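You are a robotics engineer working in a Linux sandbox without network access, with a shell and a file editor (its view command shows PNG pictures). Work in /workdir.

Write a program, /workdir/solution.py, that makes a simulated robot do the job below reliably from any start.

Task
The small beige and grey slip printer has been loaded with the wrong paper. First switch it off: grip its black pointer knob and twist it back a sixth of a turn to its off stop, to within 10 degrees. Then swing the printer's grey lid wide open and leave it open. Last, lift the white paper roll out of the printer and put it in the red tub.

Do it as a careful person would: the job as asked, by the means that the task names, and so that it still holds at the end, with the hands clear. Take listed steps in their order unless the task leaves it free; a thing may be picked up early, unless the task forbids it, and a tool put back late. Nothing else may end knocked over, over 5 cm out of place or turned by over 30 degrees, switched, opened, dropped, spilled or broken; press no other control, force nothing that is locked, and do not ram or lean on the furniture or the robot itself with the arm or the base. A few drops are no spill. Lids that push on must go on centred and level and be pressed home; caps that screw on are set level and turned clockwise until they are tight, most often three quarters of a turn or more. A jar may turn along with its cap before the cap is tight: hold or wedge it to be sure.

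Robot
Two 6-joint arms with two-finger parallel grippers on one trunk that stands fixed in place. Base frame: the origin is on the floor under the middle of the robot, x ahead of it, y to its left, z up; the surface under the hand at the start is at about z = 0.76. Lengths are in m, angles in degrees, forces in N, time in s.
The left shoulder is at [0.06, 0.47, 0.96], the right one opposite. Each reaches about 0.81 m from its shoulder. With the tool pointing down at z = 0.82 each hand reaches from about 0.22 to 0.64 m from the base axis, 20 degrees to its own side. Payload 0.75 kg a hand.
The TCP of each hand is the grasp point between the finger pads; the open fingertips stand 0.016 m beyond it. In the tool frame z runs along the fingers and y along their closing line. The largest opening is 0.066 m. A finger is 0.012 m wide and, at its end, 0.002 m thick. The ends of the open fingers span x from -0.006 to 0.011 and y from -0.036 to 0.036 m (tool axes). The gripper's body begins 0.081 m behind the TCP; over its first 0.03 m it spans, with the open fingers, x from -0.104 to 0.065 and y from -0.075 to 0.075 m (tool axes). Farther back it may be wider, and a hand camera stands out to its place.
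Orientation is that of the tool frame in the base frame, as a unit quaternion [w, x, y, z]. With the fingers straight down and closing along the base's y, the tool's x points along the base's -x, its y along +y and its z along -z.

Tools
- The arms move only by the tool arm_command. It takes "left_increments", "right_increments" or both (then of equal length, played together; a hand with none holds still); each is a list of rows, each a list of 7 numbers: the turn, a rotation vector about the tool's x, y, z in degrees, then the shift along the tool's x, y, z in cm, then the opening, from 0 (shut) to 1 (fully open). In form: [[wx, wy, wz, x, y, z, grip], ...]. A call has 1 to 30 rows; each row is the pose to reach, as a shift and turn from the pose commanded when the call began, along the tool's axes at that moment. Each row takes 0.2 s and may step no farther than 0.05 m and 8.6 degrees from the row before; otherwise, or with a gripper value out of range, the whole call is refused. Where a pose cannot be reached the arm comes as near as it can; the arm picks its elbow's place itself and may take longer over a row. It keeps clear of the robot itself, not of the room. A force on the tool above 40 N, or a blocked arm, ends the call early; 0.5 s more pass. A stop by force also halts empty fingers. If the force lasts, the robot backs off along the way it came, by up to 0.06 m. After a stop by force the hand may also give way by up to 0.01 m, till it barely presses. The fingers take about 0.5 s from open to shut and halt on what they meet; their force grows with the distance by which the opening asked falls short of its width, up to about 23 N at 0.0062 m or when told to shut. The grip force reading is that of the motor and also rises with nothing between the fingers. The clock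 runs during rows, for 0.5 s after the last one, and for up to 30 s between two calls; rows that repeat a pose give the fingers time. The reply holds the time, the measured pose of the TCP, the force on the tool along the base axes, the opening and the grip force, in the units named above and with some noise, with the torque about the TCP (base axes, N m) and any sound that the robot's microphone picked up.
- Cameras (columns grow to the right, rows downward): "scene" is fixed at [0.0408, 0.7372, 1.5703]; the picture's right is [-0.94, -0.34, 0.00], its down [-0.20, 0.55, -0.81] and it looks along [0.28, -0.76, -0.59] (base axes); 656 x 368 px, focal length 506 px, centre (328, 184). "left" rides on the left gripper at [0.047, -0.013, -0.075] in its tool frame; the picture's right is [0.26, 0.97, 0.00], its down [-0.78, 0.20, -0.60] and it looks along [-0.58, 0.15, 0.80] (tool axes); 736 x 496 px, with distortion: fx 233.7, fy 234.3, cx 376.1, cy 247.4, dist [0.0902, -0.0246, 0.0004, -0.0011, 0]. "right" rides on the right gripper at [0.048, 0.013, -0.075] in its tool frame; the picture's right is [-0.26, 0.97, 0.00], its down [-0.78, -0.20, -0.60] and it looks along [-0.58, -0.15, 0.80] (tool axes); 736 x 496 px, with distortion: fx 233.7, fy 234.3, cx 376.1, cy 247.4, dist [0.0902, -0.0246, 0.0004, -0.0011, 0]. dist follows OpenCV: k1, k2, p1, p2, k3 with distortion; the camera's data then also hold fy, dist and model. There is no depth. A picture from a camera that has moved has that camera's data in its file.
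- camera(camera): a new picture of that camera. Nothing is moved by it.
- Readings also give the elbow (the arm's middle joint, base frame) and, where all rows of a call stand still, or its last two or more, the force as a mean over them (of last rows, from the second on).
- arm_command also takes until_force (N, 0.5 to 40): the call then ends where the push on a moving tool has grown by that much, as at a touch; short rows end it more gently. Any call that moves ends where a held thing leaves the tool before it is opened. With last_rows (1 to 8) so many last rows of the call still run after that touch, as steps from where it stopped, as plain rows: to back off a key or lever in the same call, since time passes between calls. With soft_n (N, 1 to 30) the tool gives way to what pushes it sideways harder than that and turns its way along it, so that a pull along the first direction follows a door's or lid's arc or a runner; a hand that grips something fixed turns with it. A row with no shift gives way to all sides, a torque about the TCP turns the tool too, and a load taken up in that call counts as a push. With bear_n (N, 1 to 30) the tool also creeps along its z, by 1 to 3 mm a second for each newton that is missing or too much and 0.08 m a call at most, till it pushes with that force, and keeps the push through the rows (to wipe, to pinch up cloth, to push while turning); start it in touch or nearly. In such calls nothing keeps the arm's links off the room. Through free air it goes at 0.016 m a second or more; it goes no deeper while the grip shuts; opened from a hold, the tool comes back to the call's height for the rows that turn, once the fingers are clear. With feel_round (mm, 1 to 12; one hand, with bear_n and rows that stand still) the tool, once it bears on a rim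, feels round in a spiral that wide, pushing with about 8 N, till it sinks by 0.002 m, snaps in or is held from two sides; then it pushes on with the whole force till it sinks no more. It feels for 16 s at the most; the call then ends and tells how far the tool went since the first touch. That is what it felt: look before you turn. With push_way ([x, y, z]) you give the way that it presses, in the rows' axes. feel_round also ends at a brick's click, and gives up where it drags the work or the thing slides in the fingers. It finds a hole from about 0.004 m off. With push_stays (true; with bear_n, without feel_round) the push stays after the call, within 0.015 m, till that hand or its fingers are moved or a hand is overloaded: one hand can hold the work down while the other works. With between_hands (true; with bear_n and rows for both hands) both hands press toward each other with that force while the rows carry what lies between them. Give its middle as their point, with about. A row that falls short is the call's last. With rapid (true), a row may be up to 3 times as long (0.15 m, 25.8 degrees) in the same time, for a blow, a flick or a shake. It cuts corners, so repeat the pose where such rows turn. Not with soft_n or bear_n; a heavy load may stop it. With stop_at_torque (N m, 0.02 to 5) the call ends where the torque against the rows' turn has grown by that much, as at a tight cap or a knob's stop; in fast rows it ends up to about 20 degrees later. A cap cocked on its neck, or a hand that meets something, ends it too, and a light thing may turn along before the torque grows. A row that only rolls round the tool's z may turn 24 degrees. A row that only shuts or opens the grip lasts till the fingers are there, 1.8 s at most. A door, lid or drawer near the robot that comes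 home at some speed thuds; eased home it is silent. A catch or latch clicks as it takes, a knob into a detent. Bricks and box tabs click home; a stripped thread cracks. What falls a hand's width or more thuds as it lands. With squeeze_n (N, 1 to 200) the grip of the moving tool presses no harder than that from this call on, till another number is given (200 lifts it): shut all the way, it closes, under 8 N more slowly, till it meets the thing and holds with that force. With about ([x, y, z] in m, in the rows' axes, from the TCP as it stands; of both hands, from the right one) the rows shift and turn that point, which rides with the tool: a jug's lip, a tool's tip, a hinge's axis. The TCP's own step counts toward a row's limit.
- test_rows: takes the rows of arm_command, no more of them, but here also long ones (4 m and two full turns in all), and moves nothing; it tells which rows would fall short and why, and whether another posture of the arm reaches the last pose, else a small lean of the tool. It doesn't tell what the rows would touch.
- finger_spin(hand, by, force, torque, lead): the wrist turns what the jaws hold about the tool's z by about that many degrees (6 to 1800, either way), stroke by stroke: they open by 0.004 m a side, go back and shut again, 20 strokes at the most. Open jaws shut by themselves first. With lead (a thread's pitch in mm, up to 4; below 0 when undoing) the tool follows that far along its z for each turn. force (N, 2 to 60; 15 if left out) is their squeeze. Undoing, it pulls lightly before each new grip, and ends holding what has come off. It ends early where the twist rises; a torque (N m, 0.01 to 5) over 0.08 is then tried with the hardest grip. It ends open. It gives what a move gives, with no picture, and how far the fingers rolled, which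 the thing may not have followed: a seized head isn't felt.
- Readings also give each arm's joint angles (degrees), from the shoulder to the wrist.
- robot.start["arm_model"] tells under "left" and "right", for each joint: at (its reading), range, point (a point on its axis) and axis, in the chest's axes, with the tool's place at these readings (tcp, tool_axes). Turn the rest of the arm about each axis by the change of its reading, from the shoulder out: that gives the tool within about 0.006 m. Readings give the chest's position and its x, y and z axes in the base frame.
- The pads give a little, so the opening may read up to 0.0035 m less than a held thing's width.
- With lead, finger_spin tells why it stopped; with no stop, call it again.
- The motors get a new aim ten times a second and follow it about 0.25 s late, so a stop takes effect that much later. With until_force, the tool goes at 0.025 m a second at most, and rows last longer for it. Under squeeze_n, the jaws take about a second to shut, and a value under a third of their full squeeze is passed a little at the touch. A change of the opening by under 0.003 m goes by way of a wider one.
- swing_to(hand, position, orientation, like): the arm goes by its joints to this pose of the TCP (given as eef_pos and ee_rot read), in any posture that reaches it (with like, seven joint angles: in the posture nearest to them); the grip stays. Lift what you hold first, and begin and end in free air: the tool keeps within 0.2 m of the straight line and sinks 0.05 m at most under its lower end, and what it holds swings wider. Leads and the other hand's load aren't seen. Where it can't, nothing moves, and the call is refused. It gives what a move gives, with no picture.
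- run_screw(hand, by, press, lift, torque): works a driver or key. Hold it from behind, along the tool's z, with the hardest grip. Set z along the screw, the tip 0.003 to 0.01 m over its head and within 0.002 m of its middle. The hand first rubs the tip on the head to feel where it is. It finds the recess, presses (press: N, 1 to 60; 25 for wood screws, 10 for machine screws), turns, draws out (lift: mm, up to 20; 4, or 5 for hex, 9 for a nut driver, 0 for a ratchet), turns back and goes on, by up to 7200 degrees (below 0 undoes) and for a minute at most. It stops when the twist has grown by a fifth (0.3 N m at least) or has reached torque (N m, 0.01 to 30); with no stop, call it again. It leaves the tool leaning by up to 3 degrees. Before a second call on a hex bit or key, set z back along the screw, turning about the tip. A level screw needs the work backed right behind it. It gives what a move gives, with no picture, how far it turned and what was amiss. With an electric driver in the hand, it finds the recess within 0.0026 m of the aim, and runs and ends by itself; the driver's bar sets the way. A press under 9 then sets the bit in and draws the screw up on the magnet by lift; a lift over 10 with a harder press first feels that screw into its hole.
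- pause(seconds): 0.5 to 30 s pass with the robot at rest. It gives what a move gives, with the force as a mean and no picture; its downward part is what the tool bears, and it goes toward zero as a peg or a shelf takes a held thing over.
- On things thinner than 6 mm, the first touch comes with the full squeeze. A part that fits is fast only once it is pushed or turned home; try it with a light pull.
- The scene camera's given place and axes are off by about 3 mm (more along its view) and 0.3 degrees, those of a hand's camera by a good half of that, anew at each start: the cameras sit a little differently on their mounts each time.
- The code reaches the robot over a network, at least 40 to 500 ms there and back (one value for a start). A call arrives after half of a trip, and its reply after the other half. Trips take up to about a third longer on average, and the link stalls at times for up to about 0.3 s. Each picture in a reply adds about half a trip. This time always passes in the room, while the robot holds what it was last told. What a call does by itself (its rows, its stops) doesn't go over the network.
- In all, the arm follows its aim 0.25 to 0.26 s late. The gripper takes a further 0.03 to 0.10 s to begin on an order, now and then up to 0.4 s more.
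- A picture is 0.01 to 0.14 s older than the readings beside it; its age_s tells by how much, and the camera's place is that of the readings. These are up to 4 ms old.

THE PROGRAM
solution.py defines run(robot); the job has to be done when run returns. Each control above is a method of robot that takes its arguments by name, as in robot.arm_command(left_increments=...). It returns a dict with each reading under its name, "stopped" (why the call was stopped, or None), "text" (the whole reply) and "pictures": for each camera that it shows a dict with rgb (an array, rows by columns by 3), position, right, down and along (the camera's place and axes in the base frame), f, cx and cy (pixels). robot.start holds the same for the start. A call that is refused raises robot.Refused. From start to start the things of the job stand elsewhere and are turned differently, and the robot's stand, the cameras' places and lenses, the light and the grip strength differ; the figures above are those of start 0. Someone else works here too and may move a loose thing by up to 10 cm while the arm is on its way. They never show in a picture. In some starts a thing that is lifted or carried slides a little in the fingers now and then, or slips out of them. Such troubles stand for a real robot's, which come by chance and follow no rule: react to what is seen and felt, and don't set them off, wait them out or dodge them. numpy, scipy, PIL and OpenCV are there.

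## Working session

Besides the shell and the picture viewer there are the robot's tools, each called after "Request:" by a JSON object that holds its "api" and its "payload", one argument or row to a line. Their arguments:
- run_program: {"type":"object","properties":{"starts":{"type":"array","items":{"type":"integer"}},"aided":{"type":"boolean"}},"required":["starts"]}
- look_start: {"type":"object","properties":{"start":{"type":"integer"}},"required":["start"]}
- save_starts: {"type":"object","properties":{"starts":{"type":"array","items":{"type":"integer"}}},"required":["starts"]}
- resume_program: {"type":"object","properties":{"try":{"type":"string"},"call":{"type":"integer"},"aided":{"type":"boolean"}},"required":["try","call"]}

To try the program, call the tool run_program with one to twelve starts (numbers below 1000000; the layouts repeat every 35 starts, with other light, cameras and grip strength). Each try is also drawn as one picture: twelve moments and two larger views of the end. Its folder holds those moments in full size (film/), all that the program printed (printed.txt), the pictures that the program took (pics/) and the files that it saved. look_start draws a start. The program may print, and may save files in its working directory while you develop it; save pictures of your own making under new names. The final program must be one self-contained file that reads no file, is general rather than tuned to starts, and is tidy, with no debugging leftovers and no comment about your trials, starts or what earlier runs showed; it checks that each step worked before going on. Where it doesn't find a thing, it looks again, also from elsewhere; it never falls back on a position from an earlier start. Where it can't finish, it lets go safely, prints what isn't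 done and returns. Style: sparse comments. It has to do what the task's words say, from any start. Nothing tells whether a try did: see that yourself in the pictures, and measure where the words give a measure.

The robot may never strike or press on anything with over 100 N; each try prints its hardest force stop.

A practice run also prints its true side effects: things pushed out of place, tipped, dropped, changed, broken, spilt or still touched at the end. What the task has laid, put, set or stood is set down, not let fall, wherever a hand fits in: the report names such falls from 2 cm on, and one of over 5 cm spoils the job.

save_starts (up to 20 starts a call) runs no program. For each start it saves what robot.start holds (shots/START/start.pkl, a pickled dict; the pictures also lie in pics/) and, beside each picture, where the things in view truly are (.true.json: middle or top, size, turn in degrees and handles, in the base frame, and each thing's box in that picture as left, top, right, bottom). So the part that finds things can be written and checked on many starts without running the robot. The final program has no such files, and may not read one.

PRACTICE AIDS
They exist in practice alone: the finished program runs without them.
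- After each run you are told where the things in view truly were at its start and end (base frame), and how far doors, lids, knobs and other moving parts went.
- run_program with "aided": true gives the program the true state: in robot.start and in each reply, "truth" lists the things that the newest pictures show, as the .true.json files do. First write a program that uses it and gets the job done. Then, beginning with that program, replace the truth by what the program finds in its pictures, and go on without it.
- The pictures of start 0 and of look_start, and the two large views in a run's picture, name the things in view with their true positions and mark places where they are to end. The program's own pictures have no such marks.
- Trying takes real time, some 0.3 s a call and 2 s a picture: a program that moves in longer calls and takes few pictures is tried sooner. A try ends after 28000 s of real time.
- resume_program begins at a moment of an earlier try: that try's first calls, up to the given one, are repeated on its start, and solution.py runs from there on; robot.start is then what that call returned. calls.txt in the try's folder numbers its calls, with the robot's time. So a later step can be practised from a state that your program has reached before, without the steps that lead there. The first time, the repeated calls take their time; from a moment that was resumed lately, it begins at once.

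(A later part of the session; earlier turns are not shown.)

```bash
cd /workdir; cat dev/p1.py
```

```text
"""Switch the slip printer off, swing its lid open and put its paper roll in the red tub."""
import cv2
import numpy as np
from numpy.linalg import inv, norm
from scipy.spatial.transform import Rotation as Rot

BENCH = 0.76
UP = np.array([0, 0, 1.0])
RANDOM = np.random.default_rng(0)

# Printer frame: origin on the deck between knob and key, x toward the hinge, z up.
DECK_HEIGHT = 0.082
DECK_X, LID_X, HALF_WIDTH, LID_Z = (-0.030, 0.043), (0.046, 0.140), 0.06, 0.010
KNOB, KEY = np.array([0, 0.03, 0]), np.array([0, -0.03, 0])
KNOB_TOP, BLADE_WIDTH = 0.022, 0.008
HINGE, LID_STOP = np.array([0.14, 0, -0.022]), 100.0
TAB, TAB_WIDTH = np.array([0.05, 0, 0.018]), 0.040
BAY = np.array([0.08, 0, -0.036])
ROLL_RADIUS, ROLL_LENGTH, CORE_RADIUS = 0.034, 0.058, 0.0085
TUB_RIM, TUB_FOOT, TUB_HEIGHT, TUB_DEPTH = (0.150, 0.125), (0.126, 0.101), 0.048, 0.045
# Bay, body, deck, knob, key and open lid.
PRINTER_BOXES = [((0.043, -0.036, -0.07), (0.126, 0.036, 1)), ((-0.03, -0.06, -1), (0.14, 0.06, -0.022)),
                 ((-0.03, -0.06, -1), (0.043, 0.06, 0)), ((-0.014, 0.016, -1), (0.014, 0.044, KNOB_TOP)),
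                 ((-0.014, -0.044, -1), (0.014, -0.016, 0.008)), ((0.145, -0.06, -0.03), (0.19, 0.06, 0.07))]
TUB_BOXES = [((-0.064, -0.052, -TUB_DEPTH), (0.064, 0.052, 1)), ((-0.074, -0.062, -1), (0.074, 0.062, 0))]


# Geometry

def rot(axis, degrees):
    return Rot.from_euler(axis, degrees, degrees=True).as_matrix()


def unit(v):
    return v / (norm(v, axis=-1, keepdims=True) + 1e-12)


def rotvec(R):
    return Rot.from_matrix(R).as_rotvec()


def pose(R=np.eye(3), p=(0, 0, 0)):
    T = np.eye(4)
    T[:3, :3], T[:3, 3] = R, p
    return T


def twist(v):
    return pose(Rot.from_rotvec(v[:3]).as_matrix(), v[3:])


def apply(T, points):
    return np.asarray(points, float) @ T[:3, :3].T + T[:3, 3]


def nudge(T, v):
    """T turned about its own origin and shifted, both along the base axes."""
    return pose(Rot.from_rotvec(v[:3]).as_matrix() @ T[:3, :3], T[:3, 3] + v[3:])


def gap_to(goal, T):
    return np.r_[rotvec(goal[:3, :3] @ T[:3, :3].T), goal[:3, 3] - T[:3, 3]]


def heading(T):
    return np.degrees(np.arctan2(T[1, 0], T[0, 0]))


def wrap(angle, period):
    return (angle + period / 2) % period - period / 2


def lid_pose(angle):
    R = rot("y", angle)
    return pose(R, HINGE - R @ HINGE)


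def rectangle(xs, half_width, z):
    return np.array([(xs[0], -half_width, z), (xs[1], -half_width, z),
                     (xs[1], half_width, z), (xs[0], half_width, z)])


def circle(radius, count=16):
    a = np.linspace(0, 2 * np.pi, count, endpoint=False)
    return radius * np.c_[np.cos(a), np.sin(a), np.zeros(count)]


def depth_in(T, boxes, points):
    """How deep the points lie in the boxes, of which the first is a hollow in the others."""
    local = apply(inv(T), points)
    hollow, *solids = (np.minimum(local - low, high - local).min(-1) for low, high in boxes)
    return np.minimum(np.max(solids, 0), -hollow)


def edges(corners, sign=0, step=0.004, trim=0.003):
    """Samples along a polyline: point, direction, and which side is brighter (0: either)."""
    rows = []
    for a, b in zip(np.array(corners[:-1]), np.array(corners[1:])):
        length = norm(b - a)
        way = (b - a) / length
        for t in np.linspace(trim, length - trim, max(2, int(length / step))):
            rows.append([*(a + t * way), *way, sign])
    return np.array(rows)


# Pictures

class View:
    def __init__(self, picture):
        self.image = cv2.GaussianBlur(picture["rgb"].astype(np.float32), (0, 0), 0.7)
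        axes = np.stack([picture["right"], picture["down"], picture["along"]], 1)
        self.T = pose(Rot.from_matrix(axes).as_matrix(), picture["position"])
        self.focal = np.array([picture["f"], picture.get("fy", picture["f"])])
        self.centre = np.array([picture["cx"], picture["cy"]])
        self.dist = np.array(picture.get("dist", np.zeros(5)), float)
        self.free = np.ones(self.image.shape[:2], np.uint8)

    def project(self, points):
        c = apply(inv(self.T), points)
        x, y = np.moveaxis(c[..., :2] / np.maximum(c[..., 2:], 1e-4), -1, 0)
        k1, k2, p1, p2, k3 = self.dist
        r = np.minimum(x * x + y * y, 3.9)
        g = 1 + r * (k1 + r * (k2 + r * k3))
        u = x * g + 2 * p1 * x * y + p2 * (r + 2 * x * x)
        v = y * g + p1 * (r + 2 * y * y) + 2 * p2 * x * y
        return self.centre + self.focal * np.stack([u, v], -1)

    def colours(self, points):
        uv = self.project(points)
        return sample(self.image, uv), sample(self.free, uv) > 0

    def outline(self, points):
        return points[cv2.convexHull(np.float32(self.project(points)), returnPoints=False)[:, 0]]

    def hide(self, outline):
        cv2.fillPoly(self.free, [self.project(outline).clip(-3000, 3000).round().astype(np.int32)], 0)

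    def cast(self, points, z):
        """Where the points seem to lie on the level plane at height z."""
        eye = self.T[:3, 3]
        return eye + (points - eye) * ((eye[2] - z) / (eye[2] - points[:, 2:]))


def sample(image, uv):
    uv = np.clip(uv, -9, 9999).astype(np.float32)
    return cv2.remap(image, uv[..., 0], uv[..., 1], cv2.INTER_LINEAR)


class Plan:
    """A level grid on which pictures and outlines are laid as if seen from above."""

    def __init__(self, middle, half_size, cell):
        self.middle, self.cell, self.n = np.array(middle, float), cell, int(half_size / cell)
        k = np.arange(-self.n, self.n + 1) * cell
        self.points = self.middle + np.stack(np.meshgrid(k, k, [0.0]), -1)[:, :, 0]

    def blank(self):
        return np.zeros(self.points.shape[:2], np.float32)

    def paint(self, image, view, points, value):
        ij = (view.cast(points, self.middle[2]) - self.middle)[:, :2] / self.cell + self.n
        hull = cv2.convexHull(np.round(16 * ij.clip(-999, 1999)).astype(np.int32))
        cv2.fillConvexPoly(image, hull, value, shift=4)
        return image


def edge_pixels(view, T, model):
    uv = view.project(apply(T, model[:, :3]))
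    along = unit(view.project(apply(T, model[:, :3] + 1e-3 * model[:, 3:6])) - uv)
    return uv, along, np.c_[-along[:, 1], along[:, 0]]


def seek_edges(view, T, model, reach):
    uv, along, normal = edge_pixels(view, T, model)
    k = np.arange(-reach - 1.5, reach + 1.6, 0.5)
    spots = uv[:, None] + k[None, :, None] * normal[:, None]
    profile = sum(sample(view.image, spots + a * along[:, None]) for a in (-1.5, 0, 1.5)) / 3
    free = sample(view.free, spots) > 0
    step, k, sign = profile[:, 4:] - profile[:, :-4], k[2:-2], model[:, 6:]
    size = np.where(sign == 0, norm(step, axis=2) / np.sqrt(3), sign * step.mean(2))
    mid = size[:, 1:-1]
    peak = (mid >= size[:, 2:]) & (mid > size[:, :-2]) & free[:, :-6] & free[:, 6:]
    score = peak * np.sqrt(mid.clip(0)) * np.exp(-0.5 * (k[1:-1] / reach) ** 2)
    i, j = np.arange(len(model)), score.argmax(1) + 1
    a, b, c = size[i, j - 1], size[i, j], size[i, j + 1]
    offset = k[j] + 0.25 * np.clip((a - c) / np.minimum(a - 2 * b + c, -1e-6), -1, 1)
    seen = free[:, free.shape[1] // 2]
    return uv + offset[:, None] * normal, normal, seen, seen & (score.max(1) > 0) & (b > 7)


def fit_edges(view, T, model, sigma, reaches, start=np.zeros(6)):
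    """The pose near T that lays the model on the picture; which samples fit; which are in sight."""
    def pixels(v):
        return view.project(apply(T @ twist(v), model[:, :3]))

    v, prior = np.array(start, float), np.diag(1 / np.square(sigma))
    for reach in reaches:
        uv, normal, seen, found = seek_edges(view, T @ twist(v), model, reach)
        now = pixels(v)
        J = np.stack([((pixels(v + 1e-5 * e) - now) * normal).sum(1) / 1e-5 for e in np.eye(6)], 1)
        for slack in (0.6, 0.4, 0.25, 0.25):
            miss = ((uv - pixels(v)) * normal).sum(1)
            w = 0.5 * found / (1 + (miss / (reach * slack)) ** 2)
            v += np.linalg.solve(J.T @ (w[:, None] * J) + prior, J.T @ (w * miss) - prior @ v)
    miss = ((uv - pixels(v)) * normal).sum(1)
    return T @ twist(v), found & (np.abs(miss) < 1), seen


# Finding things

# How far a fit may turn (rad) and shift (m) its guess.
KEPT_LEVEL = [1e-5, 1e-5, 0.1, 0.01, 0.01, 1e-5]
LOOSELY, CLOSELY = [0.06] * 3 + [0.015] * 3, [0.012] * 3 + [0.005] * 3
REACHES = (12, 8, 5, 3, 2)

DECK_EDGES = edges(rectangle(DECK_X, HALF_WIDTH, 0)[[0, 1, 2, 3, 0]], -1, 0.003)
KEY_EDGES = edges(KEY + circle(0.00825, 10)[[*range(10), 0]] + [0, 0, 0.004], 1, trim=0.001)
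LID_EDGES = np.vstack([edges(side, 0) for side in rectangle(LID_X, HALF_WIDTH, LID_Z).reshape(2, 2, 3)])
WALL_EDGES = np.vstack([edges(side, -1) for side in rectangle((0.078, 0.125), HALF_WIDTH, HINGE[2]).reshape(2, 2, 3)])
TUB_SHAPE = np.vstack([corner + circle(0.013) for (a, b), z in ((TUB_RIM, 0), (TUB_FOOT, -TUB_HEIGHT))
                       for corner in rectangle((0.014 - a / 2, a / 2 - 0.014), b / 2 - 0.014, z)])
ROLL_RIMS = np.vstack([circle(ROLL_RADIUS, 32)[:, [0, 2, 1]] + [0, side * ROLL_LENGTH / 2, 0] for side in (-1, 1)])
AROUND = unit(np.vstack([circle(1, 8), circle(1, 4) - UP, UP, -UP]))
ROLL_TOP = circle(ROLL_RADIUS, 36)[7:15, [0, 2, 1]]
ROLL_EDGES = np.vstack([edges(ROLL_TOP + [0, side * ROLL_LENGTH / 2, 0], -side, trim=0.0015) for side in (-1, 1)])


def shows_controls(view, printer):
    spots = np.array([KNOB + circle(0.008) + [0, 0, 0.004], KEY + circle(0.007) + [0, 0, 0.002],
                      circle(0.006) + [0.028, -0.03, 0], circle(0.006) + [-0.018, -0.008, 0]])
    knob, key, *deck = np.median(view.colours(apply(printer, spots))[0].mean(2), axis=1)
    return knob < 0.6 * max(deck) and key < 0.9 * max(deck)


def find_printer(view, middle=(0.42, 0.0), half_size=0.6):
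    """The printer's level pose, by its bright deck with two dark controls."""
    z = BENCH + DECK_HEIGHT
    plan = Plan([*middle, z], half_size, 0.003)
    patch = Plan([*middle, z], 0.1, 0.003)
    grey = np.sqrt(view.colours(plan.points)[0].min(2))
    grey = cv2.GaussianBlur(grey, (0, 0), 0.8)
    guesses = []
    for yaw in range(-48, 49, 8):
        T = pose(rot("z", yaw), patch.middle)
        model, mask = patch.blank() + 0.3, patch.blank()
        patch.paint(mask, view, apply(T, rectangle((-0.045, 0.075), 0.075, 0)), 1)
        body = [rectangle((DECK_X[0], LID_X[1]), HALF_WIDTH, h) for h in (0, -DECK_HEIGHT)]
        patch.paint(mask, view, apply(T, np.vstack(body)), 0)
        patch.paint(mask, view, apply(T, rectangle(DECK_X, HALF_WIDTH, 0)), 1)
        patch.paint(model, view, apply(T, rectangle(DECK_X, HALF_WIDTH, 0) * 0.97), 1)
        patch.paint(model, view, apply(T, KEY + circle(0.009)), 0.4)
        knob = np.vstack([circle(0.012), circle(0.005) + [0, 0, KNOB_TOP]])
        patch.paint(model, view, apply(T, KNOB + knob), 0.1)
        model = mask * (model - model[mask > 0].mean())
        mean, square = (cv2.filter2D(g, -1, mask / mask.sum()) for g in (grey, grey ** 2))
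        score = cv2.filter2D(grey, -1, model / norm(model) / np.sqrt(mask.sum()))
        score /= np.sqrt(np.abs(square - mean ** 2) + 1)
        guesses.append((score.max(), yaw, plan.points.reshape(-1, 3)[score.argmax()]))
    for score, yaw, place in sorted(guesses, key=lambda g: -g[0])[:3]:
        reaches = np.geomspace(0.009 * view.focal[0] / norm(place - view.T[:3, 3]), 2, 4)
        level = fit_edges(view, pose(rot("z", yaw), place), DECK_EDGES, KEPT_LEVEL, reaches)[0]
        tilted, good, _ = fit_edges(view, level, DECK_EDGES, LOOSELY, reaches)
        if DEBUG: print('   printer', round(float(score), 2), yaw, good.mean().round(2), shows_controls(view, tilted))
        if score > 0.5 and good.mean() > 0.55 and shows_controls(view, tilted):
            return level
    return None


def fit_printer(view, guess, sigma):
    """The share of the printer's edges that fit, with its lid shut or open, and its pose."""
    fits = []
    for dx, dy in ((0, 0), (0.006, 0), (-0.006, 0), (0, 0.006), (0, -0.006)):
        for rear in (LID_EDGES, WALL_EDGES):
            model = np.vstack([DECK_EDGES, KEY_EDGES, rear])
            T, good, seen = fit_edges(view, guess, model, sigma, REACHES, [0, 0, 0, dx, dy, 0])
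            # The deck's rear edge may not stand out against the white bay.
            excused = seen & ~good & (model[:, 0] == DECK_X[1])
            fits.append((good.sum() / max(seen.sum() - 0.6 * excused.sum(), 50), T))
        best = max(fits, key=lambda fit: fit[0])
        if best[0] > 0.93:
            break
    return best


def pointer_angle(view, printer):
    """Where the knob's white mark points, in degrees from its off stop."""
    angles, shifts = np.arange(-90, 31.0), np.arange(-0.002, 0.0021, 0.00025)
    along, across = np.linspace(0.0045, 0.012, 10), np.array([0, -0.002, 0.002])
    x, shift, y = np.meshgrid(along, shifts, across)
    spots = np.stack([x, y + shift, np.full(x.shape, KNOB_TOP)], -1).reshape(-1, 3)
    rgb, free = view.colours(np.array([apply(printer @ pose(rot("z", a), KNOB), spots) for a in angles]))
    grey = (rgb.min(2) * free).reshape(len(angles), *x.shape)
    ridge = (grey[..., 0] - grey[..., 1:].max(-1)).mean(2).max(1)
    if DEBUG: print('   ridge', ridge.max().round())
    return angles[ridge > 0.9 * ridge.max()].mean() if ridge.max() > 25 else None


def bay_shows(view, printer):
    spots = [circle(0.005) + p for p in ([0.028, -0.03, 0], [0.085, -0.046, HINGE[2]], [0.085, 0.046, HINGE[2]])]
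    deck, *walls = np.median(view.colours(apply(printer, spots))[0].mean(2), axis=1)
    if DEBUG: print('   bay', deck.round(), np.round(walls))
    return max(walls) > 0.75 * deck


def lid_angle(view, printer):
    if not bay_shows(view, printer):
        return 0.0
    top, skirt = rectangle(LID_X, HALF_WIDTH, LID_Z), rectangle(LID_X, HALF_WIDTH, -0.020)
    model = np.vstack([edges([skirt[1], skirt[0], top[0], top[3], skirt[3], skirt[2]]),
                       edges(top[:2]), edges(top[2:])])
    angles, scores = np.arange(40, LID_STOP + 5), []
    for angle in angles:
        uv, _, normal = edge_pixels(view, printer @ lid_pose(angle), model)
        spots = uv[:, None] + np.array([-2, 2])[:, None] * normal[:, None]
        seen = sample(view.free, spots).all(1)
        step = norm(np.diff(sample(view.image, spots), axis=1)[:, 0], axis=1)
        scores.append((np.minimum(step / 25, 1) * seen).sum() / max(seen.sum(), 0.6 * len(seen)))
    if DEBUG: print('   lid', np.round(scores, 2)[::4], max(scores))
    return angles[np.argmax(scores)] if max(scores) > 0.5 else None


def colour_classes(rgb):
    r, g, b = np.moveaxis(rgb, -1, 0)
    red = (r > 1.35 * g + 12) & (r > 1.35 * b + 12) & (g - b < 0.3 * (r - b))
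    green = (g > 1.25 * r + 3) & (g > 1.1 * b + 2)
    white = rgb.min(-1) > np.maximum(0.8 * rgb.max(-1), 110)
    return np.float32(red), np.float32(green), np.float32(white)


def match_outline(view, evidence, shape, middle, half_size, surround):
    """Score and level pose at which the shape covers the most evidence and its surround the least."""
    place, yaw = middle, 0
    for size, cell, turns in ((half_size, 0.005, range(-90, 90, 30)), (0.17, 0.003, range(-90, 90, 6)),
                              (0.14, 0.0015, range(-6, 7, 2))):
        plan, patch = Plan(place, size, cell), Plan(place, 0.14, cell)
        rgb, free = view.colours(plan.points)
        seen, results = evidence(*colour_classes(rgb)) * free, []
        for turn in turns:
            inside = patch.paint(patch.blank(), view, apply(pose(rot("z", yaw + turn), place), shape), 1)
            ring = cv2.dilate(inside, None, iterations=round(0.01 / cell)) - inside
            model = inside / inside.sum() - surround * ring / ring.sum()
            score = cv2.filter2D(seen, -1, model, borderType=cv2.BORDER_CONSTANT)
            results.append((score.max(), yaw + turn, plan.points[score > score.max() - 0.004]))
        best, yaw, places = max(results, key=lambda r: r[0])
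        place = places[norm(places - middle, axis=1).argmin()]
    if DEBUG: print('   outline', round(float(best), 2), place.round(3), yaw, (1000 * np.ptp(places, axis=0)).round(1))
    return best, pose(rot("z", wrap(yaw, 180)), place)


def find_tub(view, middle=(0.42, 0.0), half_size=0.7):
    """The pose of the tub's rim, with x along its length."""
    score, tub = match_outline(view, lambda red, green, white: red - green, TUB_SHAPE,
                               [*middle, BENCH + TUB_HEIGHT], half_size, 0)
    return tub if score > 0.2 else None


def tub_shows_at(view, tub):
    plan = Plan(tub[:3, 3], 0.14, 0.002)
    inside = plan.paint(plan.blank(), view, apply(tub, TUB_SHAPE), 1)
    rgb, free = view.colours(plan.points)
    red, other = colour_classes(rgb)[0] * free, (rgb[..., 0] < rgb[..., 1]) * free
    if DEBUG: print('SHOWS', round((red * inside).sum() / (red + (other + 0.01) * inside).sum(), 2), round(red.sum() / inside.sum(), 2))
    return (red * inside).sum() > 0.75 * (red + (other + 0.01) * inside).sum()


def roll_in_bay(view, roll):
    roll, good, _ = fit_edges(view, roll, ROLL_EDGES, [1e-5, 1e-5, 0.02, 0.0005, 0.005, 0.001], REACHES)
    if DEBUG: print('ROLL', good.mean().round(2), roll[:3, 3].round(4))
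    return good.mean(), roll


def roll_lines(eye, centres, axes):
    """For many rolls at once, the ends of short pieces of the rims, sides and core in sight."""
    along = ((eye - centres) * axes).sum(1, keepdims=True)
    across = eye - centres - along * axes
    frames = np.stack([unit(across), np.cross(axes, unit(across)), axes * np.sign(along)], 1)
    side = np.arccos(np.minimum(ROLL_RADIUS / norm(across, axis=1, keepdims=True), 1))
    end_shows = np.abs(along) > ROLL_LENGTH / 2
    near, core = np.where(end_shows, np.pi, side), np.where(end_shows, CORE_RADIUS, ROLL_RADIUS)
    lines = []
    for radius, angle, height in ((ROLL_RADIUS, near * np.linspace(-1, 1, 25), 1), (core, near * np.linspace(-1, 1, 9), 1),
                                  (ROLL_RADIUS, side * np.linspace(-1, 1, 13), -1),
                                  (ROLL_RADIUS, side, np.linspace(-1, 1, 6)), (ROLL_RADIUS, -side, np.linspace(-1, 1, 6))):
        line = np.broadcast_arrays(radius * np.cos(angle), radius * np.sin(angle), height * ROLL_LENGTH / 2)
        lines.append(centres[:, None] + np.stack(line, -1) @ frames)
    return np.hstack([line[:, :-1] for line in lines]), np.hstack([line[:, 1:] for line in lines])


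class RollCues:
    """Where a picture is pale, and how far each pixel is from an edge, for every direction of edges."""

    def __init__(self, view):
        rgb = view.image / np.percentile(view.image, 98, axis=(0, 1))
        low, high = rgb.min(2), rgb.max(2) + 0.01
        self.view, self.pale = view, np.float32(np.clip(5 * low - 1.2, 0, 1) * np.clip(8 * low / high - 6, 0, 1))
        grey = cv2.GaussianBlur(view.image.min(2), (0, 0), 0.8)
        gx, gy = (cv2.Sobel(grey, cv2.CV_32F, *order, scale=10) for order in ((1, 0), (0, 1)))
        edge = cv2.Canny(np.int16(gx), np.int16(gy), 100, 200, L2gradient=True) > 0
        way = np.degrees(np.arctan2(gx, -gy))
        layers = [np.uint8(~edge | (np.abs(wrap(way - angle, 180)) > 14)) for angle in range(0, 180, 10)]
        self.distance = np.vstack([cv2.distanceTransform(layer, cv2.DIST_L2, 3) for layer in layers])

    def paleness(self, uv):
        return np.where(sample(self.view.free, uv) > 0, sample(self.pale, uv), 0.8)

    def likeness(self, centres, axes, slack):
        view = self.view
        a, b = map(view.project, roll_lines(view.T[:3, 3], centres, axes))
        uv, middle, (du, dv) = (a + b) / 2, view.project(centres)[:, None], np.moveaxis(b - a, -1, 0)
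        layer = np.round(np.degrees(np.arctan2(dv, du)) / 10) % 18
        distance = sample(self.distance, uv + layer[..., None] * [0, len(self.pale)])
        reach = 1 + slack * view.focal[0] / norm(centres.mean(0) - view.T[:3, 3])
        edge = np.where(sample(view.free, uv) > 0, 1 / (1 + (distance / reach) ** 2), 0.6)
        score = edge + self.paleness(middle + (0.92 - slack / ROLL_RADIUS) * (uv - middle)) - 1
        return np.average(score, axis=1, weights=np.hypot(du, dv) + 1e-9)


def climb(likeness, centres, axes, slacks):
    """Improve the guesses by ever smaller random steps; the best likeness, and that pose with y along the axis."""
    for slack, count in zip(slacks, np.geomspace(len(centres) / 4, 10, len(slacks)).astype(int)):
        jitter = slack * RANDOM.normal(size=(2, len(centres), 2 + 600 // len(centres), 3))
        jitter[:, :, 0] = 0
        centres, axes = centres[:, None] + 0.6 * jitter[0], unit(axes[:, None] + 1.5 * jitter[1] / ROLL_RADIUS)
        scores = likeness(centres.reshape(-1, 3), axes.reshape(-1, 3), slack).reshape(len(centres), -1)
        kept = np.argsort(-scores.max(1))[:count]
        centres, axes = centres[kept, scores.argmax(1)[kept]], axes[kept, scores.argmax(1)[kept]]
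    x = unit(np.cross(axes[0], UP))
    if DEBUG: print('   climb', round(float(scores.max()), 2), centres[0].round(3), axes[0].round(2))
    return scores.max(), pose(np.c_[x, axes[0], np.cross(x, axes[0])], centres[0])


def find_roll(views, middle, half_size, sunk):
    """A roll in any pose in which it rests on something; sunk tells how deep points lie in solid things."""
    def likeness(centres, axes, slack):
        sides = ROLL_RADIUS * unit(np.cross(axes[:, None], np.cross(AROUND, axes[:, None])))
        ends = ROLL_LENGTH / 2 * axes[:, None] * np.sign(axes @ AROUND.T)[..., None]
        misfit = np.abs(sunk(centres[:, None] + np.hstack([sides, ends, sides + ends])).max(1))
        score = np.mean([cue.likeness(centres, axes, slack) for cue in cues], 0)
        return score - 20 * (misfit - slack - 0.007).clip(0)

    cues = [RollCues(view) for view in views]
    centres = RANDOM.uniform([*(middle - half_size), BENCH + 0.025], [*(middle + half_size), BENCH + 0.12], (30000, 3))
    insides = centres[:, None] + 0.023 * AROUND
    scores = sum(cue.paleness(cue.view.project(insides)).mean(1) for cue in cues) - (sunk(insides).max(1) > 0.002)
    centres = centres[np.argsort(RANDOM.uniform(0, 0.3, len(scores)) - scores)[:6000]]
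    return climb(likeness, centres, unit(RANDOM.normal(size=centres.shape)), np.geomspace(0.005, 0.0012, 28))


def refit_roll(view, roll):
    shifts, turns = RANDOM.normal(size=(2, 1000, 3))
    return climb(RollCues(view).likeness, roll[:3, 3] + 0.004 * shifts, unit(roll[:3, 1] + 0.05 * turns),
                 np.geomspace(0.0015, 0.0004, 14))
```

```bash
cd /workdir; cat dev/p2.py
```

```text
# The robot

DOWN = np.diag([-1.0, 1.0, -1.0])
FINGERTIP, OPENING = np.array([0.003, 0, 0.017]), 0.066
MOUNT = pose(Rot.from_rotvec([-25.674, -33.380, 100.820], degrees=True).as_matrix(), [0.04715, 0.0126, -0.0743])
FINGER_EDGES = np.vstack([
    edges([(0.0116, -0.0724, -0.0204), (0.0084, -0.0336, 0.0191),
           (-0.0009, -0.0331, 0.0176), (-0.0380, -0.0491, -0.0434)], -1, 0.0015, 0.001),
    edges([(0.0124, 0.0645, -0.0204), (0.0088, 0.0335, 0.0191),
           (-0.0002, 0.0327, 0.0176), (-0.0417, 0.0457, -0.0434)], 1, 0.0015, 0.001)])
FINGER_OUTLINE = edges([(0.023, 0.05, -0.05), (0.024, 0.03, -0.042), (0.022, 0.018, -0.035),
                        (0.0088, 0.001, 0.019), (-0.0005, 0, 0.0178), (-0.021, 0.004, -0.056),
                        (-0.022, 0.005, -0.075), (0.015, 0.05, -0.075)], step=0.008, trim=0)[:, :3]
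HAND_HULL = edges([(0.023, 0.073, -0.065), (0.011, 0.036, 0.016), (-0.006, 0.036, 0.016), (-0.022, 0.073, -0.065),
                   (-0.104, 0.05, -0.081), (0.065, 0.05, -0.081), (0.065, 0, -0.06)], step=0.008, trim=0)[:, :3]
HAND_HULL = np.vstack([HAND_HULL, HAND_HULL * [1, -1, 1]])

# How far each joint trails its command: against its last motion, and always.
JOINT_DRAG = np.radians([0.15, 0.91, 0.34, 0.10, 0.11, 0.19])
JOINT_SAG = np.radians([0.01, -0.82, 0.09, -0.01, -0.21, 0.07])
# With the wrist farther than this from the shoulder, joint friction reads as a push on the tool.
WRIST_REACH, WRIST_BEHIND = 0.54, 0.2


class Trouble(Exception):
    pass


def hand(tip, yaw=0.0, pitch=0.0):
    """Tool pose with the fingertips at a point, pointing down and by pitch degrees ahead."""
    R = rot("z", yaw) @ rot("y", -pitch) @ DOWN
    return pose(R, tip - R @ FINGERTIP)


def above(T, height):
    """T drawn back as steeply as is possible without a shift along the fingers' closing line."""
    return pose(p=height * unit(UP - T[2, 1] * T[:3, 1])) @ T


def grasps(roll):
    """Tool poses with a handicap. The roll is wider than the hand, so its side is gripped off the middle."""
    for spin in range(0, 360, 10):
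        for flip in (0, 180):
            T = roll @ pose(rot("y", spin))
            yield T @ hand([0, 0, ROLL_RADIUS / 2], flip), 0
            for lean in range(-110, 111, 10):
                sine = np.sin(np.radians(lean))
                tip = pose(rot("x", -lean), [0, 0.013 * sine, 0.011 + 0.007 * abs(sine)])
                yield T @ tip @ hand([0, 0, 0], flip + 90), 30


class Arm:
    def __init__(self, robot, side):
        self.robot, self.side = robot, side
        model, chest = robot.start["arm_model"][side], np.array(robot.start["chest position"])
        self.joints = norm(model["axis"], axis=1) > 0.5
        self.axes, self.points = np.array(model["axis"])[self.joints], (model["point"] + chest)[self.joints]
        self.home, self.home_tcp = np.radians(model["at"])[self.joints], model["tcp"] + chest
        self.misreading, self.drag, self.grip = np.zeros(6), np.zeros(6), 1.0
        self.note(robot.start)
        self.command = self.reading

    def note(self, reply):
        w, x, y, z = reply[f"{self.side}_ee_rot"]
        self.reading = pose(Rot.from_quat([x, y, z, w]).as_matrix(), reply[f"{self.side}_eef_pos"])
        self.angles = np.radians(reply[f"{self.side}_joint angles"])[self.joints]
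        self.gap, self.support = reply[f"{self.side}_finger_gap"], reply[f"{self.side}_force"][2]

    @property
    def at(self):
        return nudge(self.reading, self.misreading)

    def kinematics(self, angles, drag):
        """The Jacobian, and the joints' expected lag behind their command."""
        T, axes, points = np.eye(4), [], []
        for axis, point, angle in zip(self.axes, self.points, angles - self.home):
            axes.append(T[:3, :3] @ axis)
            points.append(apply(T, point))
            R = Rot.from_rotvec(axis * angle).as_matrix()
            T = T @ pose(R, point - R @ point)
        lag = JOINT_DRAG * drag + JOINT_SAG
        lag[1] *= (norm((points[4] - points[1])[:2]) / 0.5) ** 0.4
        return np.c_[axes, np.cross(axes, apply(T, self.home_tcp) - points)].T, lag

    def stretch(self, T):
        return norm(apply(T, [0, 0, -WRIST_BEHIND]) - self.points[1]) - WRIST_REACH

    def eased(self, T):
        """T, leaned about the fingertips as far as it takes to keep the elbow bent."""
        tip = apply(T, FINGERTIP)
        for _ in range(20):
            if self.stretch(T) < 0:
                break
            R = Rot.from_rotvec(unit(np.cross(T[:3, 2], tip - self.points[1])), degrees=True).as_matrix()
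            T = pose(R, tip - R @ tip) @ T
        return T

    def send(self, commands, **options):
        for k in range(0, len(commands), 30):
            steps = [inv(self.command) @ T for T in commands[k:k + 30]]
            rows = [np.r_[np.degrees(rotvec(S[:3, :3])), 100 * S[:3, 3], self.grip].tolist() for S in steps]
            reply = self.robot.arm_command(**{f"{self.side}_increments": rows}, **options)
            self.note(reply)
            if reply["stopped"] or "out of reach" in reply["text"]:
                if DEBUG: log_stop(self, reply)
                self.command = self.reading
                return False
            self.command = self.command @ steps[-1]
        return True

    def move(self, *goals, step=0.025):
        """Go through the poses, leading the soft joints by their lag. False if the arm was stopped."""
        T, angles, commands = self.reading, self.angles, []
        J, lag = self.kinematics(angles, self.drag)
        rest = gap_to(self.command, T) - J @ lag
        for goal in goals:
            way = gap_to(nudge(goal, -self.misreading), T)
            count = 1 + int(max(norm(way[3:]) / step, norm(way[:3]) / np.radians(5)))
            for _ in range(count):
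                turn = np.linalg.lstsq(J, way / count, rcond=1e-3)[0]
                T, angles = nudge(T, way / count), angles + turn
                self.drag += (np.sign(turn) - self.drag) * (1 - np.exp(-np.abs(turn) / np.radians(0.25)))
                rest *= np.exp(-norm(way[3:]) / count / 0.15)
                J, lag = self.kinematics(angles, self.drag)
                commands.append(nudge(T, J @ lag + rest))
        done = self.send(commands + commands[-1:])
        if DEBUG: log_move(self, goals[-1], len(commands))
        return done

    def miss(self, goal):
        return norm(gap_to(goal, self.at)[3:] * [1, 1, 0.5])

    def reach(self, *goals, within=0.006, step=0.025):
        gap, going = self.gap, self.move(*goals, step=step)
        for _ in range(3):
            miss = self.miss(goals[-1])
            if going and miss > within:
                going = self.move(goals[-1], step=0.01) and self.miss(goals[-1]) < max(0.8 * miss, 0.004)
        if self.gap < gap / 2:
            raise Trouble("what the fingers held slipped out")
        if not going:
            raise Trouble("the arm was stopped on its way")

    def lower(self, goal, margin, beyond=0.0):
        """Come down on the goal, the last part in short steps. True if a touch ended it."""
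        if not self.move(above(goal, margin), step=0.008):
            return True
        unloaded = max(self.support, 4)
        for height in np.arange(margin - 0.003, -beyond - 0.001, -0.003):
            stage = above(goal, height)
            if not self.move(stage) or self.at[2, 3] > stage[2, 3] + 0.001 and self.support > unloaded + 5:
                return True
        return False

    def fingers(self, gap, **options):
        self.grip, before = gap / OPENING, np.inf
        for _ in range(6):
            self.send([self.command] * 2, **options)
            if abs(self.gap - gap) < 0.001 or abs(self.gap - before) < 0.0005:
                break
            before = self.gap

    def holds(self, width):
        return self.grip == 0 and abs(self.gap - width) < 0.005

    def holds_roll(self):
        return self.grip == 0 and self.gap > ROLL_LENGTH - 0.008
```

```bash
cd /workdir; cat dev/p3.py; cat dev/tail.py
```

```text
# The job

ATTEMPTS = 6
CARRY_HEIGHT, LOOK_HEIGHT = 0.155, 0.215
WITHIN_REACH = (0.2, -0.55), (0.52, 0.06)


class Job:
    def __init__(self, robot):
        self.robot, self.arm = robot, Arm(robot, "right")
        self.mount, self.mount_fit = MOUNT, 0.5
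        self.printer = self.tub = self.knob = self.lid = self.held = None

    def hand_view(self):
        view = View(self.robot.camera(camera="right")["pictures"]["right"])
        tool, view.T = view.T @ inv(MOUNT), MOUNT
        if self.arm.gap > OPENING - 0.0005 and self.mount_fit < 0.9:
            shift, good, _ = fit_edges(view, np.eye(4), FINGER_EDGES, [1e-5] * 3 + [0.003] * 3, REACHES)
            if good.mean() > self.mount_fit:
                self.mount, self.mount_fit = inv(shift) @ MOUNT, good.mean()
        view.T = self.mount
        for side in (-1, 1):
            view.hide((FINGER_OUTLINE + [0, self.arm.gap / 2, 0]) * [1, side, 1])
        if self.arm.holds_roll():
            view.hide(view.outline(apply(self.held, 1.08 * ROLL_RIMS)))
        view.free = cv2.erode(view.free, np.ones((7, 7), np.uint8), borderValue=0)
        view.T = nudge(tool, self.arm.misreading) @ self.mount
        if DEBUG: log_view(self, view, 'right')
        return view

    def scene_view(self):
        view = View(self.robot.camera(camera="scene")["pictures"]["scene"])
        if DEBUG: log_view(self, view, 'scene')
        return view

    def search(self, find, name):
        """Places at which the thing may be: by the scene camera, then by the hand's from over the bench."""
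        for y in (None, -0.2, -0.38, -0.02):
            if y is not None:
                self.arm.reach(self.arm.eased(hand([0.27, y, BENCH + 0.25])))
            for look in [self.scene_view] if y is None else [self.hand_view, self.scene_view]:
                found = find(look())
                if found is not None:
                    yield found
        raise Trouble(f"the {name} is not to be seen")

    def on_printer(self, point, yaw=0.0, pitch=0.0, depth=0.0):
        return self.arm.eased(self.printer @ hand(point, yaw, pitch)) @ pose(p=[0, 0, depth])

    def register(self, view, guess=None):
        """Correct the arm's idea of where it is by the printer's edges in a hand picture."""
        share, T = fit_printer(view, self.printer, CLOSELY) if guess is None else fit_printer(view, guess, LOOSELY)
        if DEBUG: print('  REG', round(share, 2), (gap_to(T, self.printer) * ([57.3] * 3 + [1000] * 3)).round(1), 'tip', (1000 * apply(inv(T) @ self.arm.at, FINGERTIP)).round(1))
        if share < 0.75:
            return False
        fix = self.printer @ inv(T)
        self.arm.misreading = gap_to(fix @ self.arm.at, self.arm.reading)
        view.T = fix @ view.T
        return True

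    def locate_printer(self):
        for self.printer in self.search(find_printer, "printer"):
            for _ in range(3):
                self.arm.reach(self.on_printer([-0.03, 0, 0.13], 0, 5))
                view = self.hand_view()
                seen = find_printer(view, self.printer[:2, 3], 0.25)
                if seen is not None and norm(gap_to(seen, self.printer) * [0, 0, 0.15, 1, 1, 0]) > 0.05:
                    self.printer = seen
                elif self.register(view, self.printer if seen is None else seen):
                    return
            self.printer = None

    def look_from(self, point, yaw=0.0, pitch=0.0):
        if self.printer is None:
            self.locate_printer()
        goal = self.on_printer(point, yaw, pitch)
        for _ in range(3):
            self.arm.reach(goal, within=0.004)
            view = self.hand_view()
            if self.register(view) and self.arm.miss(goal) < 0.008:
                return view
        self.printer = None
        raise Trouble("the printer is not where it was")

    def look_down_on(self, place):
        aside = [-0.01, 0.17] if self.arm.holds_roll() else [-0.03, 0.01]
        self.arm.reach(self.arm.eased(hand([*np.clip(place[:2] + aside, *WITHIN_REACH), BENCH + LOOK_HEIGHT])))
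        return self.hand_view()

    def rise_to(self, height):
        way = BENCH + height - apply(self.arm.at, FINGERTIP)[2]
        if way > 0:
            self.arm.reach(self.arm.eased(above(self.arm.at, way)), step=0.012)

    def park_left_arm(self):
        left = Arm(self.robot, "left")
        for _ in range(3):
            if left.at[1, 3] < 0.3:
                left.move(pose(DOWN, [0.26, 0.4, 1.15]))

    # The knob

    def knob_is_off(self):
        for point in ([-0.01, 0.02, 0.06], [0.01, 0.01, 0.05], [-0.03, 0.02, 0.05]):
            self.knob = pointer_angle(self.look_from(point), self.printer)
            if DEBUG: print('KNOB', self.knob)
            if self.knob is not None:
                return abs(self.knob) < 5
        raise Trouble("the knob's pointer is not to be seen")

    def twist_knob(self):
        def on_blade(angle):
            return self.on_printer(KNOB + [0, 0, KNOB_TOP - overlap / 2], angle, depth=overlap / 2)

        self.look_from(KNOB + [0, 0, 0.04], self.knob)
        overlap = 0.0075
        for _ in range(3):
            self.arm.fingers(0.03)
            self.arm.lower(on_blade(self.knob), 0.006)
            self.arm.fingers(0, squeeze_n=15)
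            if DEBUG: peek(self, 'knob grip')
            if self.arm.holds(BLADE_WIDTH):
                self.arm.move(*map(on_blade, np.linspace(self.knob, 6, 16)[1:]))
                break
            # A wider grip is on the knob's round base, a narrower one above its blade.
            overlap -= 0.0025 * np.sign(self.arm.gap - BLADE_WIDTH)
        if DEBUG: peek(self, 'knob turned')
        self.arm.fingers(0.03)
        self.rise_to(DECK_HEIGHT + 0.045)
        self.arm.fingers(OPENING)

    # The lid

    def lid_is_open(self):
        for point in ([0.02, 0, 0.07], [0.0, -0.01, 0.1]):
            self.lid = lid_angle(self.look_from(point, 0, 10), self.printer)
            if DEBUG: print('LID', self.lid)
            if self.lid is not None:
                return self.lid > LID_STOP - 14
        raise Trouble("the lid is not to be seen")

    def swing_lid(self):
        if self.lid:
            self.push_lid()
        else:
            self.lift_lid()

    def lift_lid(self):
        """Carry the lid by its tab well over its tipping point."""
        def on_tab(angle):
            return self.on_printer(apply(lid_pose(angle), TAB), 0, 15 + angle / 3, depth=0.003)

        self.look_from(TAB + [0, 0, 0.03], 0, 15)
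        self.arm.lower(on_tab(0), 0.009)
        self.arm.fingers(0, squeeze_n=12)
        if DEBUG: peek(self, 'tab grip')
        if self.arm.holds(TAB_WIDTH):
            self.arm.move(*map(on_tab, range(3, 82, 3)))
        if DEBUG: peek(self, 'arc end')
        self.arm.fingers(OPENING)
        self.rise_to(DECK_HEIGHT + 0.11)
        self.arm.reach(self.on_printer([0.05, 0, 0.11], 0, 20))

    def push_lid(self):
        def before_underside(angle, distance, height=0.045):
            x, _, z = apply(lid_pose(angle), [[x, 0, LID_Z] for x in LID_X[::-1]]).T
            return self.on_printer([np.interp(height, z, x) - distance, 0, height], 0, 45)

        self.arm.fingers(0.02)
        self.arm.reach(before_underside(self.lid, 0.045), within=0.004)
        self.arm.move(before_underside(LID_STOP, 0.007), step=0.006)
        if DEBUG: peek(self, 'push end')
        self.arm.reach(before_underside(self.lid, 0.06))
        self.arm.fingers(OPENING)

    # The roll

    def locate_tub(self):
        guesses = self.search(find_tub, "tub")
        while True:
            guess = next(guesses) if self.tub is None else self.tub
            for _ in range(3):
                view = self.look_down_on(guess[:3, 3])
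                self.tub = find_tub(view, guess[:2, 3], 0.3)
                if DEBUG: print('TUB', None if self.tub is None else self.tub[:2, 3].round(3))
                if self.tub is None:
                    break
                if norm(self.tub[:2, 3] - guess[:2, 3]) < 0.04:
                    return view
                guess, self.tub = self.tub, None

    def sunk(self, points):
        solids = [depth_in(T, boxes, points) for T, boxes in ((self.printer, PRINTER_BOXES), (self.tub, TUB_BOXES))
                  if T is not None]
        return np.max([BENCH - points[..., 2], *solids], 0)

    def roll_is_in_tub(self):
        view = self.locate_tub()
        if self.arm.holds_roll():
            return False
        score, roll = find_roll([view], self.tub[:2, 3], 0.08, self.sunk)
        x, y, z = apply(inv(self.tub), roll[:3, 3])
        if DEBUG: print('IN', round(float(score), 2), np.round([x, y, z], 3))
        return score > 0.5 and abs(x) < TUB_FOOT[0] / 2 - 0.01 and abs(y) < TUB_FOOT[1] / 2 - 0.01 and z < 0.005

    def move_roll(self):
        if not self.arm.holds_roll():
            self.pick_roll()
        self.rise_to(CARRY_HEIGHT)
        if DEBUG: peek(self, 'lift end')
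        self.carry_over(self.tub[:3, 3] - [0.02, 0, 0])
        if not tub_shows_at(self.hand_view(), self.tub):
            self.locate_tub()
            self.carry_over(self.tub[:3, 3])
        self.set_down(apply(self.tub, [0, 0, ROLL_RADIUS - TUB_DEPTH]))

    def pick_roll(self):
        share, roll = roll_in_bay(self.look_from([0.03, 0, 0.07], 0, 10), self.printer @ pose(p=BAY))
        seated = share > 0.75
        if not seated:
            roll = self.locate_stray_roll()
        goal = self.grasp_of(roll, seated)
        if not seated:
            self.arm.reach(pose(goal[:3, :3], [*above(goal, 0.06)[:2, 3], BENCH + LOOK_HEIGHT]), above(goal, 0.06))
        for _ in range(4):
            self.arm.reach(above(goal, 0.03), within=0.0015, step=0.012)
            view = self.hand_view()
            if seated:
                self.register(view)
            share, roll = roll_in_bay(view, roll) if seated else refit_roll(view, roll)
            if share < 0.35:
                raise Trouble("the roll is not where it was")
            goal = self.grasp_of(roll, seated)
            if self.arm.miss(above(goal, 0.03)) < 0.002:
                break
        self.arm.lower(goal, 0.021)
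        self.arm.fingers(0, squeeze_n=200)
        self.held = inv(self.arm.at) @ roll
        if DEBUG: peek(self, 'roll grip')
        if not self.arm.holds_roll():
            raise Trouble("the fingers missed the roll")

    def locate_stray_roll(self):
        middle = (apply(self.printer, BAY) + self.tub[:3, 3])[:2] / 2
        for place in middle + [(0, 0), (0, 0.15), (-0.12, 0.05), (0.1, -0.05), (0, -0.15)]:
            for half_size in (0.17, 0.07):
                views = [self.look_down_on(place + [0, dy]) for dy in (0.05, -0.05, 0)]
                score, roll = find_roll(views, place, half_size, self.sunk)
                if score < 0.4:
                    break
                if score > 0.55 and norm(roll[:2, 3] - place) < 0.06:
                    return roll
                place = roll[:2, 3]
        raise Trouble("the roll is not to be seen")

    def grasp_of(self, roll, seated):
        def cost(grasp):
            T, handicap = grasp
            lean, turn = np.degrees([np.arccos(-T[2, 2].clip(-1, 1)), norm(gap_to(T, self.arm.at)[:3])])
            if lean > 50 or T[1, 1] < -0.3:
                return np.inf
            crowding = self.sunk(np.vstack([apply(above(T, h), HAND_HULL) for h in (0, 0.02, 0.04)])).max() + 0.005
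            return handicap + lean + 0.2 * turn + 8000 * max(crowding, 0) + 1000 * max(self.arm.stretch(T), 0)

        if seated:
            return self.arm.eased(roll @ hand([0.002, 0, ROLL_RADIUS / 2], 0, 20))
        if DEBUG: g = min(grasps(roll), key=cost); print('GRASP', round(cost(g)), g[1], g[0][:3, 1].round(2), g[0][:3, 2].round(2), self.sunk(apply(g[0], HAND_HULL)).max().round(3))
        return min(grasps(roll), key=cost)[0]

    def holding_roll_at(self, place, yaw, pitch):
        R = hand(place, yaw, pitch)[:3, :3]
        R = self.arm.eased(pose(R, place - R @ self.held[:3, 3]))[:3, :3]
        return pose(R, place - R @ self.held[:3, 3])

    def carry_over(self, place, yaw=0.0):
        self.arm.reach(self.holding_roll_at([*place[:2], BENCH + CARRY_HEIGHT - ROLL_RADIUS / 2], yaw, 0))
        if not self.arm.holds_roll():
            raise Trouble("the roll slipped out")

    def set_down(self, place, yaw=0.0):
        goal = self.holding_roll_at(place, yaw, 10)
        self.arm.lower(goal, 0.018, 0.012)
        if DEBUG: peek(self, 'in tub')
        if self.arm.at[2, 3] > goal[2, 3] + 0.025:
            self.rise_to(CARRY_HEIGHT)
            raise Trouble("the roll did not get all the way down")
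        self.arm.fingers(OPENING)
        self.rise_to(CARRY_HEIGHT)

    # Retrying

    def back_off(self):
        if not self.arm.holds_roll():
            self.arm.fingers(min(self.arm.gap + 0.02, OPENING))
            self.rise_to(LOOK_HEIGHT)
            self.arm.fingers(OPENING)

    def let_go(self):
        if self.arm.holds_roll():
            self.rise_to(CARRY_HEIGHT)
            self.carry_over(apply(self.printer, BAY), heading(self.printer))
            self.set_down(apply(self.printer, BAY), heading(self.printer))
        self.back_off()

    def attempt(self, action):
        try:
            return action()
        except (Trouble, self.robot.Refused) as trouble:
            print(f"Trouble: {trouble}")
            if action != self.back_off:
                self.attempt(self.back_off)

    def achieve(self, is_done, action):
        for _ in range(ATTEMPTS):
            done = self.attempt(is_done)
            if done:
                return True
            if done is not None:
                self.attempt(action)
        return self.attempt(is_done)


def run(robot):
    job = Job(robot)
    steps = [("switch the printer off", job.knob_is_off, job.twist_knob),
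             ("swing the lid wide open", job.lid_is_open, job.swing_lid),
             ("put the roll in the tub", job.roll_is_in_tub, job.move_roll),
             ("see that the lid has stayed open", job.lid_is_open, job.swing_lid)]
    job.attempt(job.park_left_arm)
    job.tub = find_tub(job.scene_view())
    while steps and job.achieve(*steps[0][1:]):
        steps.pop(0)
    job.attempt(job.let_go)
    print("Not done: " + "; ".join(step[0] for step in steps) if steps else "Done.")


import pickle, io, contextlib, traceback, copy
np.set_printoptions(suppress=True, linewidth=220, legacy='1.25')
DEBUG = True
LOG, STATE = [], {}
class Spy:
    def __init__(s, robot): s._r = robot; s.start = robot.start; s.Refused = robot.Refused
    def __getattr__(s, n):
        def call(**k):
            r = getattr(s._r, n)(**k); STATE['n'] = STATE.get('n', 0) + 1; STATE['last'] = r
            if 'time_s' in r: STATE['reading'] = {k: v for k, v in r.items() if k not in ('text', 'pictures')}
            if r.get('heard'): print('   HEARD', r['heard'], 'call', STATE['n'])
            return r
        return call
def truths():
    return {t['name']: t for t in STATE['last'].get('truth', []) if 'centre' in t and t['name'] in ('printer lid', 'printer power switch', 'paper roll', 'rejects tub', 'slip printer')}
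def log_move(arm, goal, n):
    r = STATE['reading']
    print('    mv', STATE['n'], 't', r['time_s'], 'rows', n, 'at', arm.at[:3, 3].round(3), 'err', (-gap_to(goal, arm.at) * ([57.3] * 3 + [1000] * 3)).round(1), 'F', r[arm.side + '_force'], 'elb', r[arm.side + '_joint angles'][3], 'gap', arm.gap, r[arm.side + '_finger_force'])
def log_stop(arm, r):
    print('STOP' if arm.gap > .012 else ' stop', STATE['n'], [l[:150] for l in r['text'].split('\n') if not l.startswith(('left_', 'right_', 'chest', 'time_s')) and 'allow a turn' not in l], r[arm.side + '_force'], arm.gap)
def log_view(job, view, cam):
    LOG.append(dict(cam=cam, view=view.__dict__, rgb=STATE['last']['pictures'][cam]['rgb'], printer=job.printer, tub=job.tub, gap=job.arm.gap, mount=job.mount, call=STATE['n'], truth=truths(), tag=''))
    print('  PIC', len(LOG) - 1, cam, 'call', STATE['n'], {k[-4:]: t.get('now', t['centre']) for k, t in truths().items()} or '')
def peek(job, tag):
    if not PEEK: return print('PEEK', tag, 'gap', job.arm.gap, 'call', STATE['n'])
    keep = job.arm.misreading, job.mount, job.mount_fit
    print('PEEK', tag, 'gap', job.arm.gap); v = job.hand_view(); LOG[-1]['tag'] = tag
    if 'tub' not in tag and 'end' not in tag: job.register(copy.copy(v))
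    job.arm.misreading, job.mount, job.mount_fit = keep
_run = run
def run(robot):
    b = io.StringIO()
    try:
        with contextlib.redirect_stdout(b): _run(Spy(robot))
    except Exception: b.write(traceback.format_exc()); print(traceback.format_exc()[-600:])
    open('trace.txt', 'w').write(b.getvalue())
    print('; '.join(l for l in b.getvalue().split('\n') if l.startswith(('Trouble', 'STOP', 'Done', 'Not done', 'INJ')))[:500])
    for l in LOG: l['view'] = {k: v for k, v in l['view'].items() if k != 'image'}
    pickle.dump(LOG, open('log.pkl', 'wb'))
```

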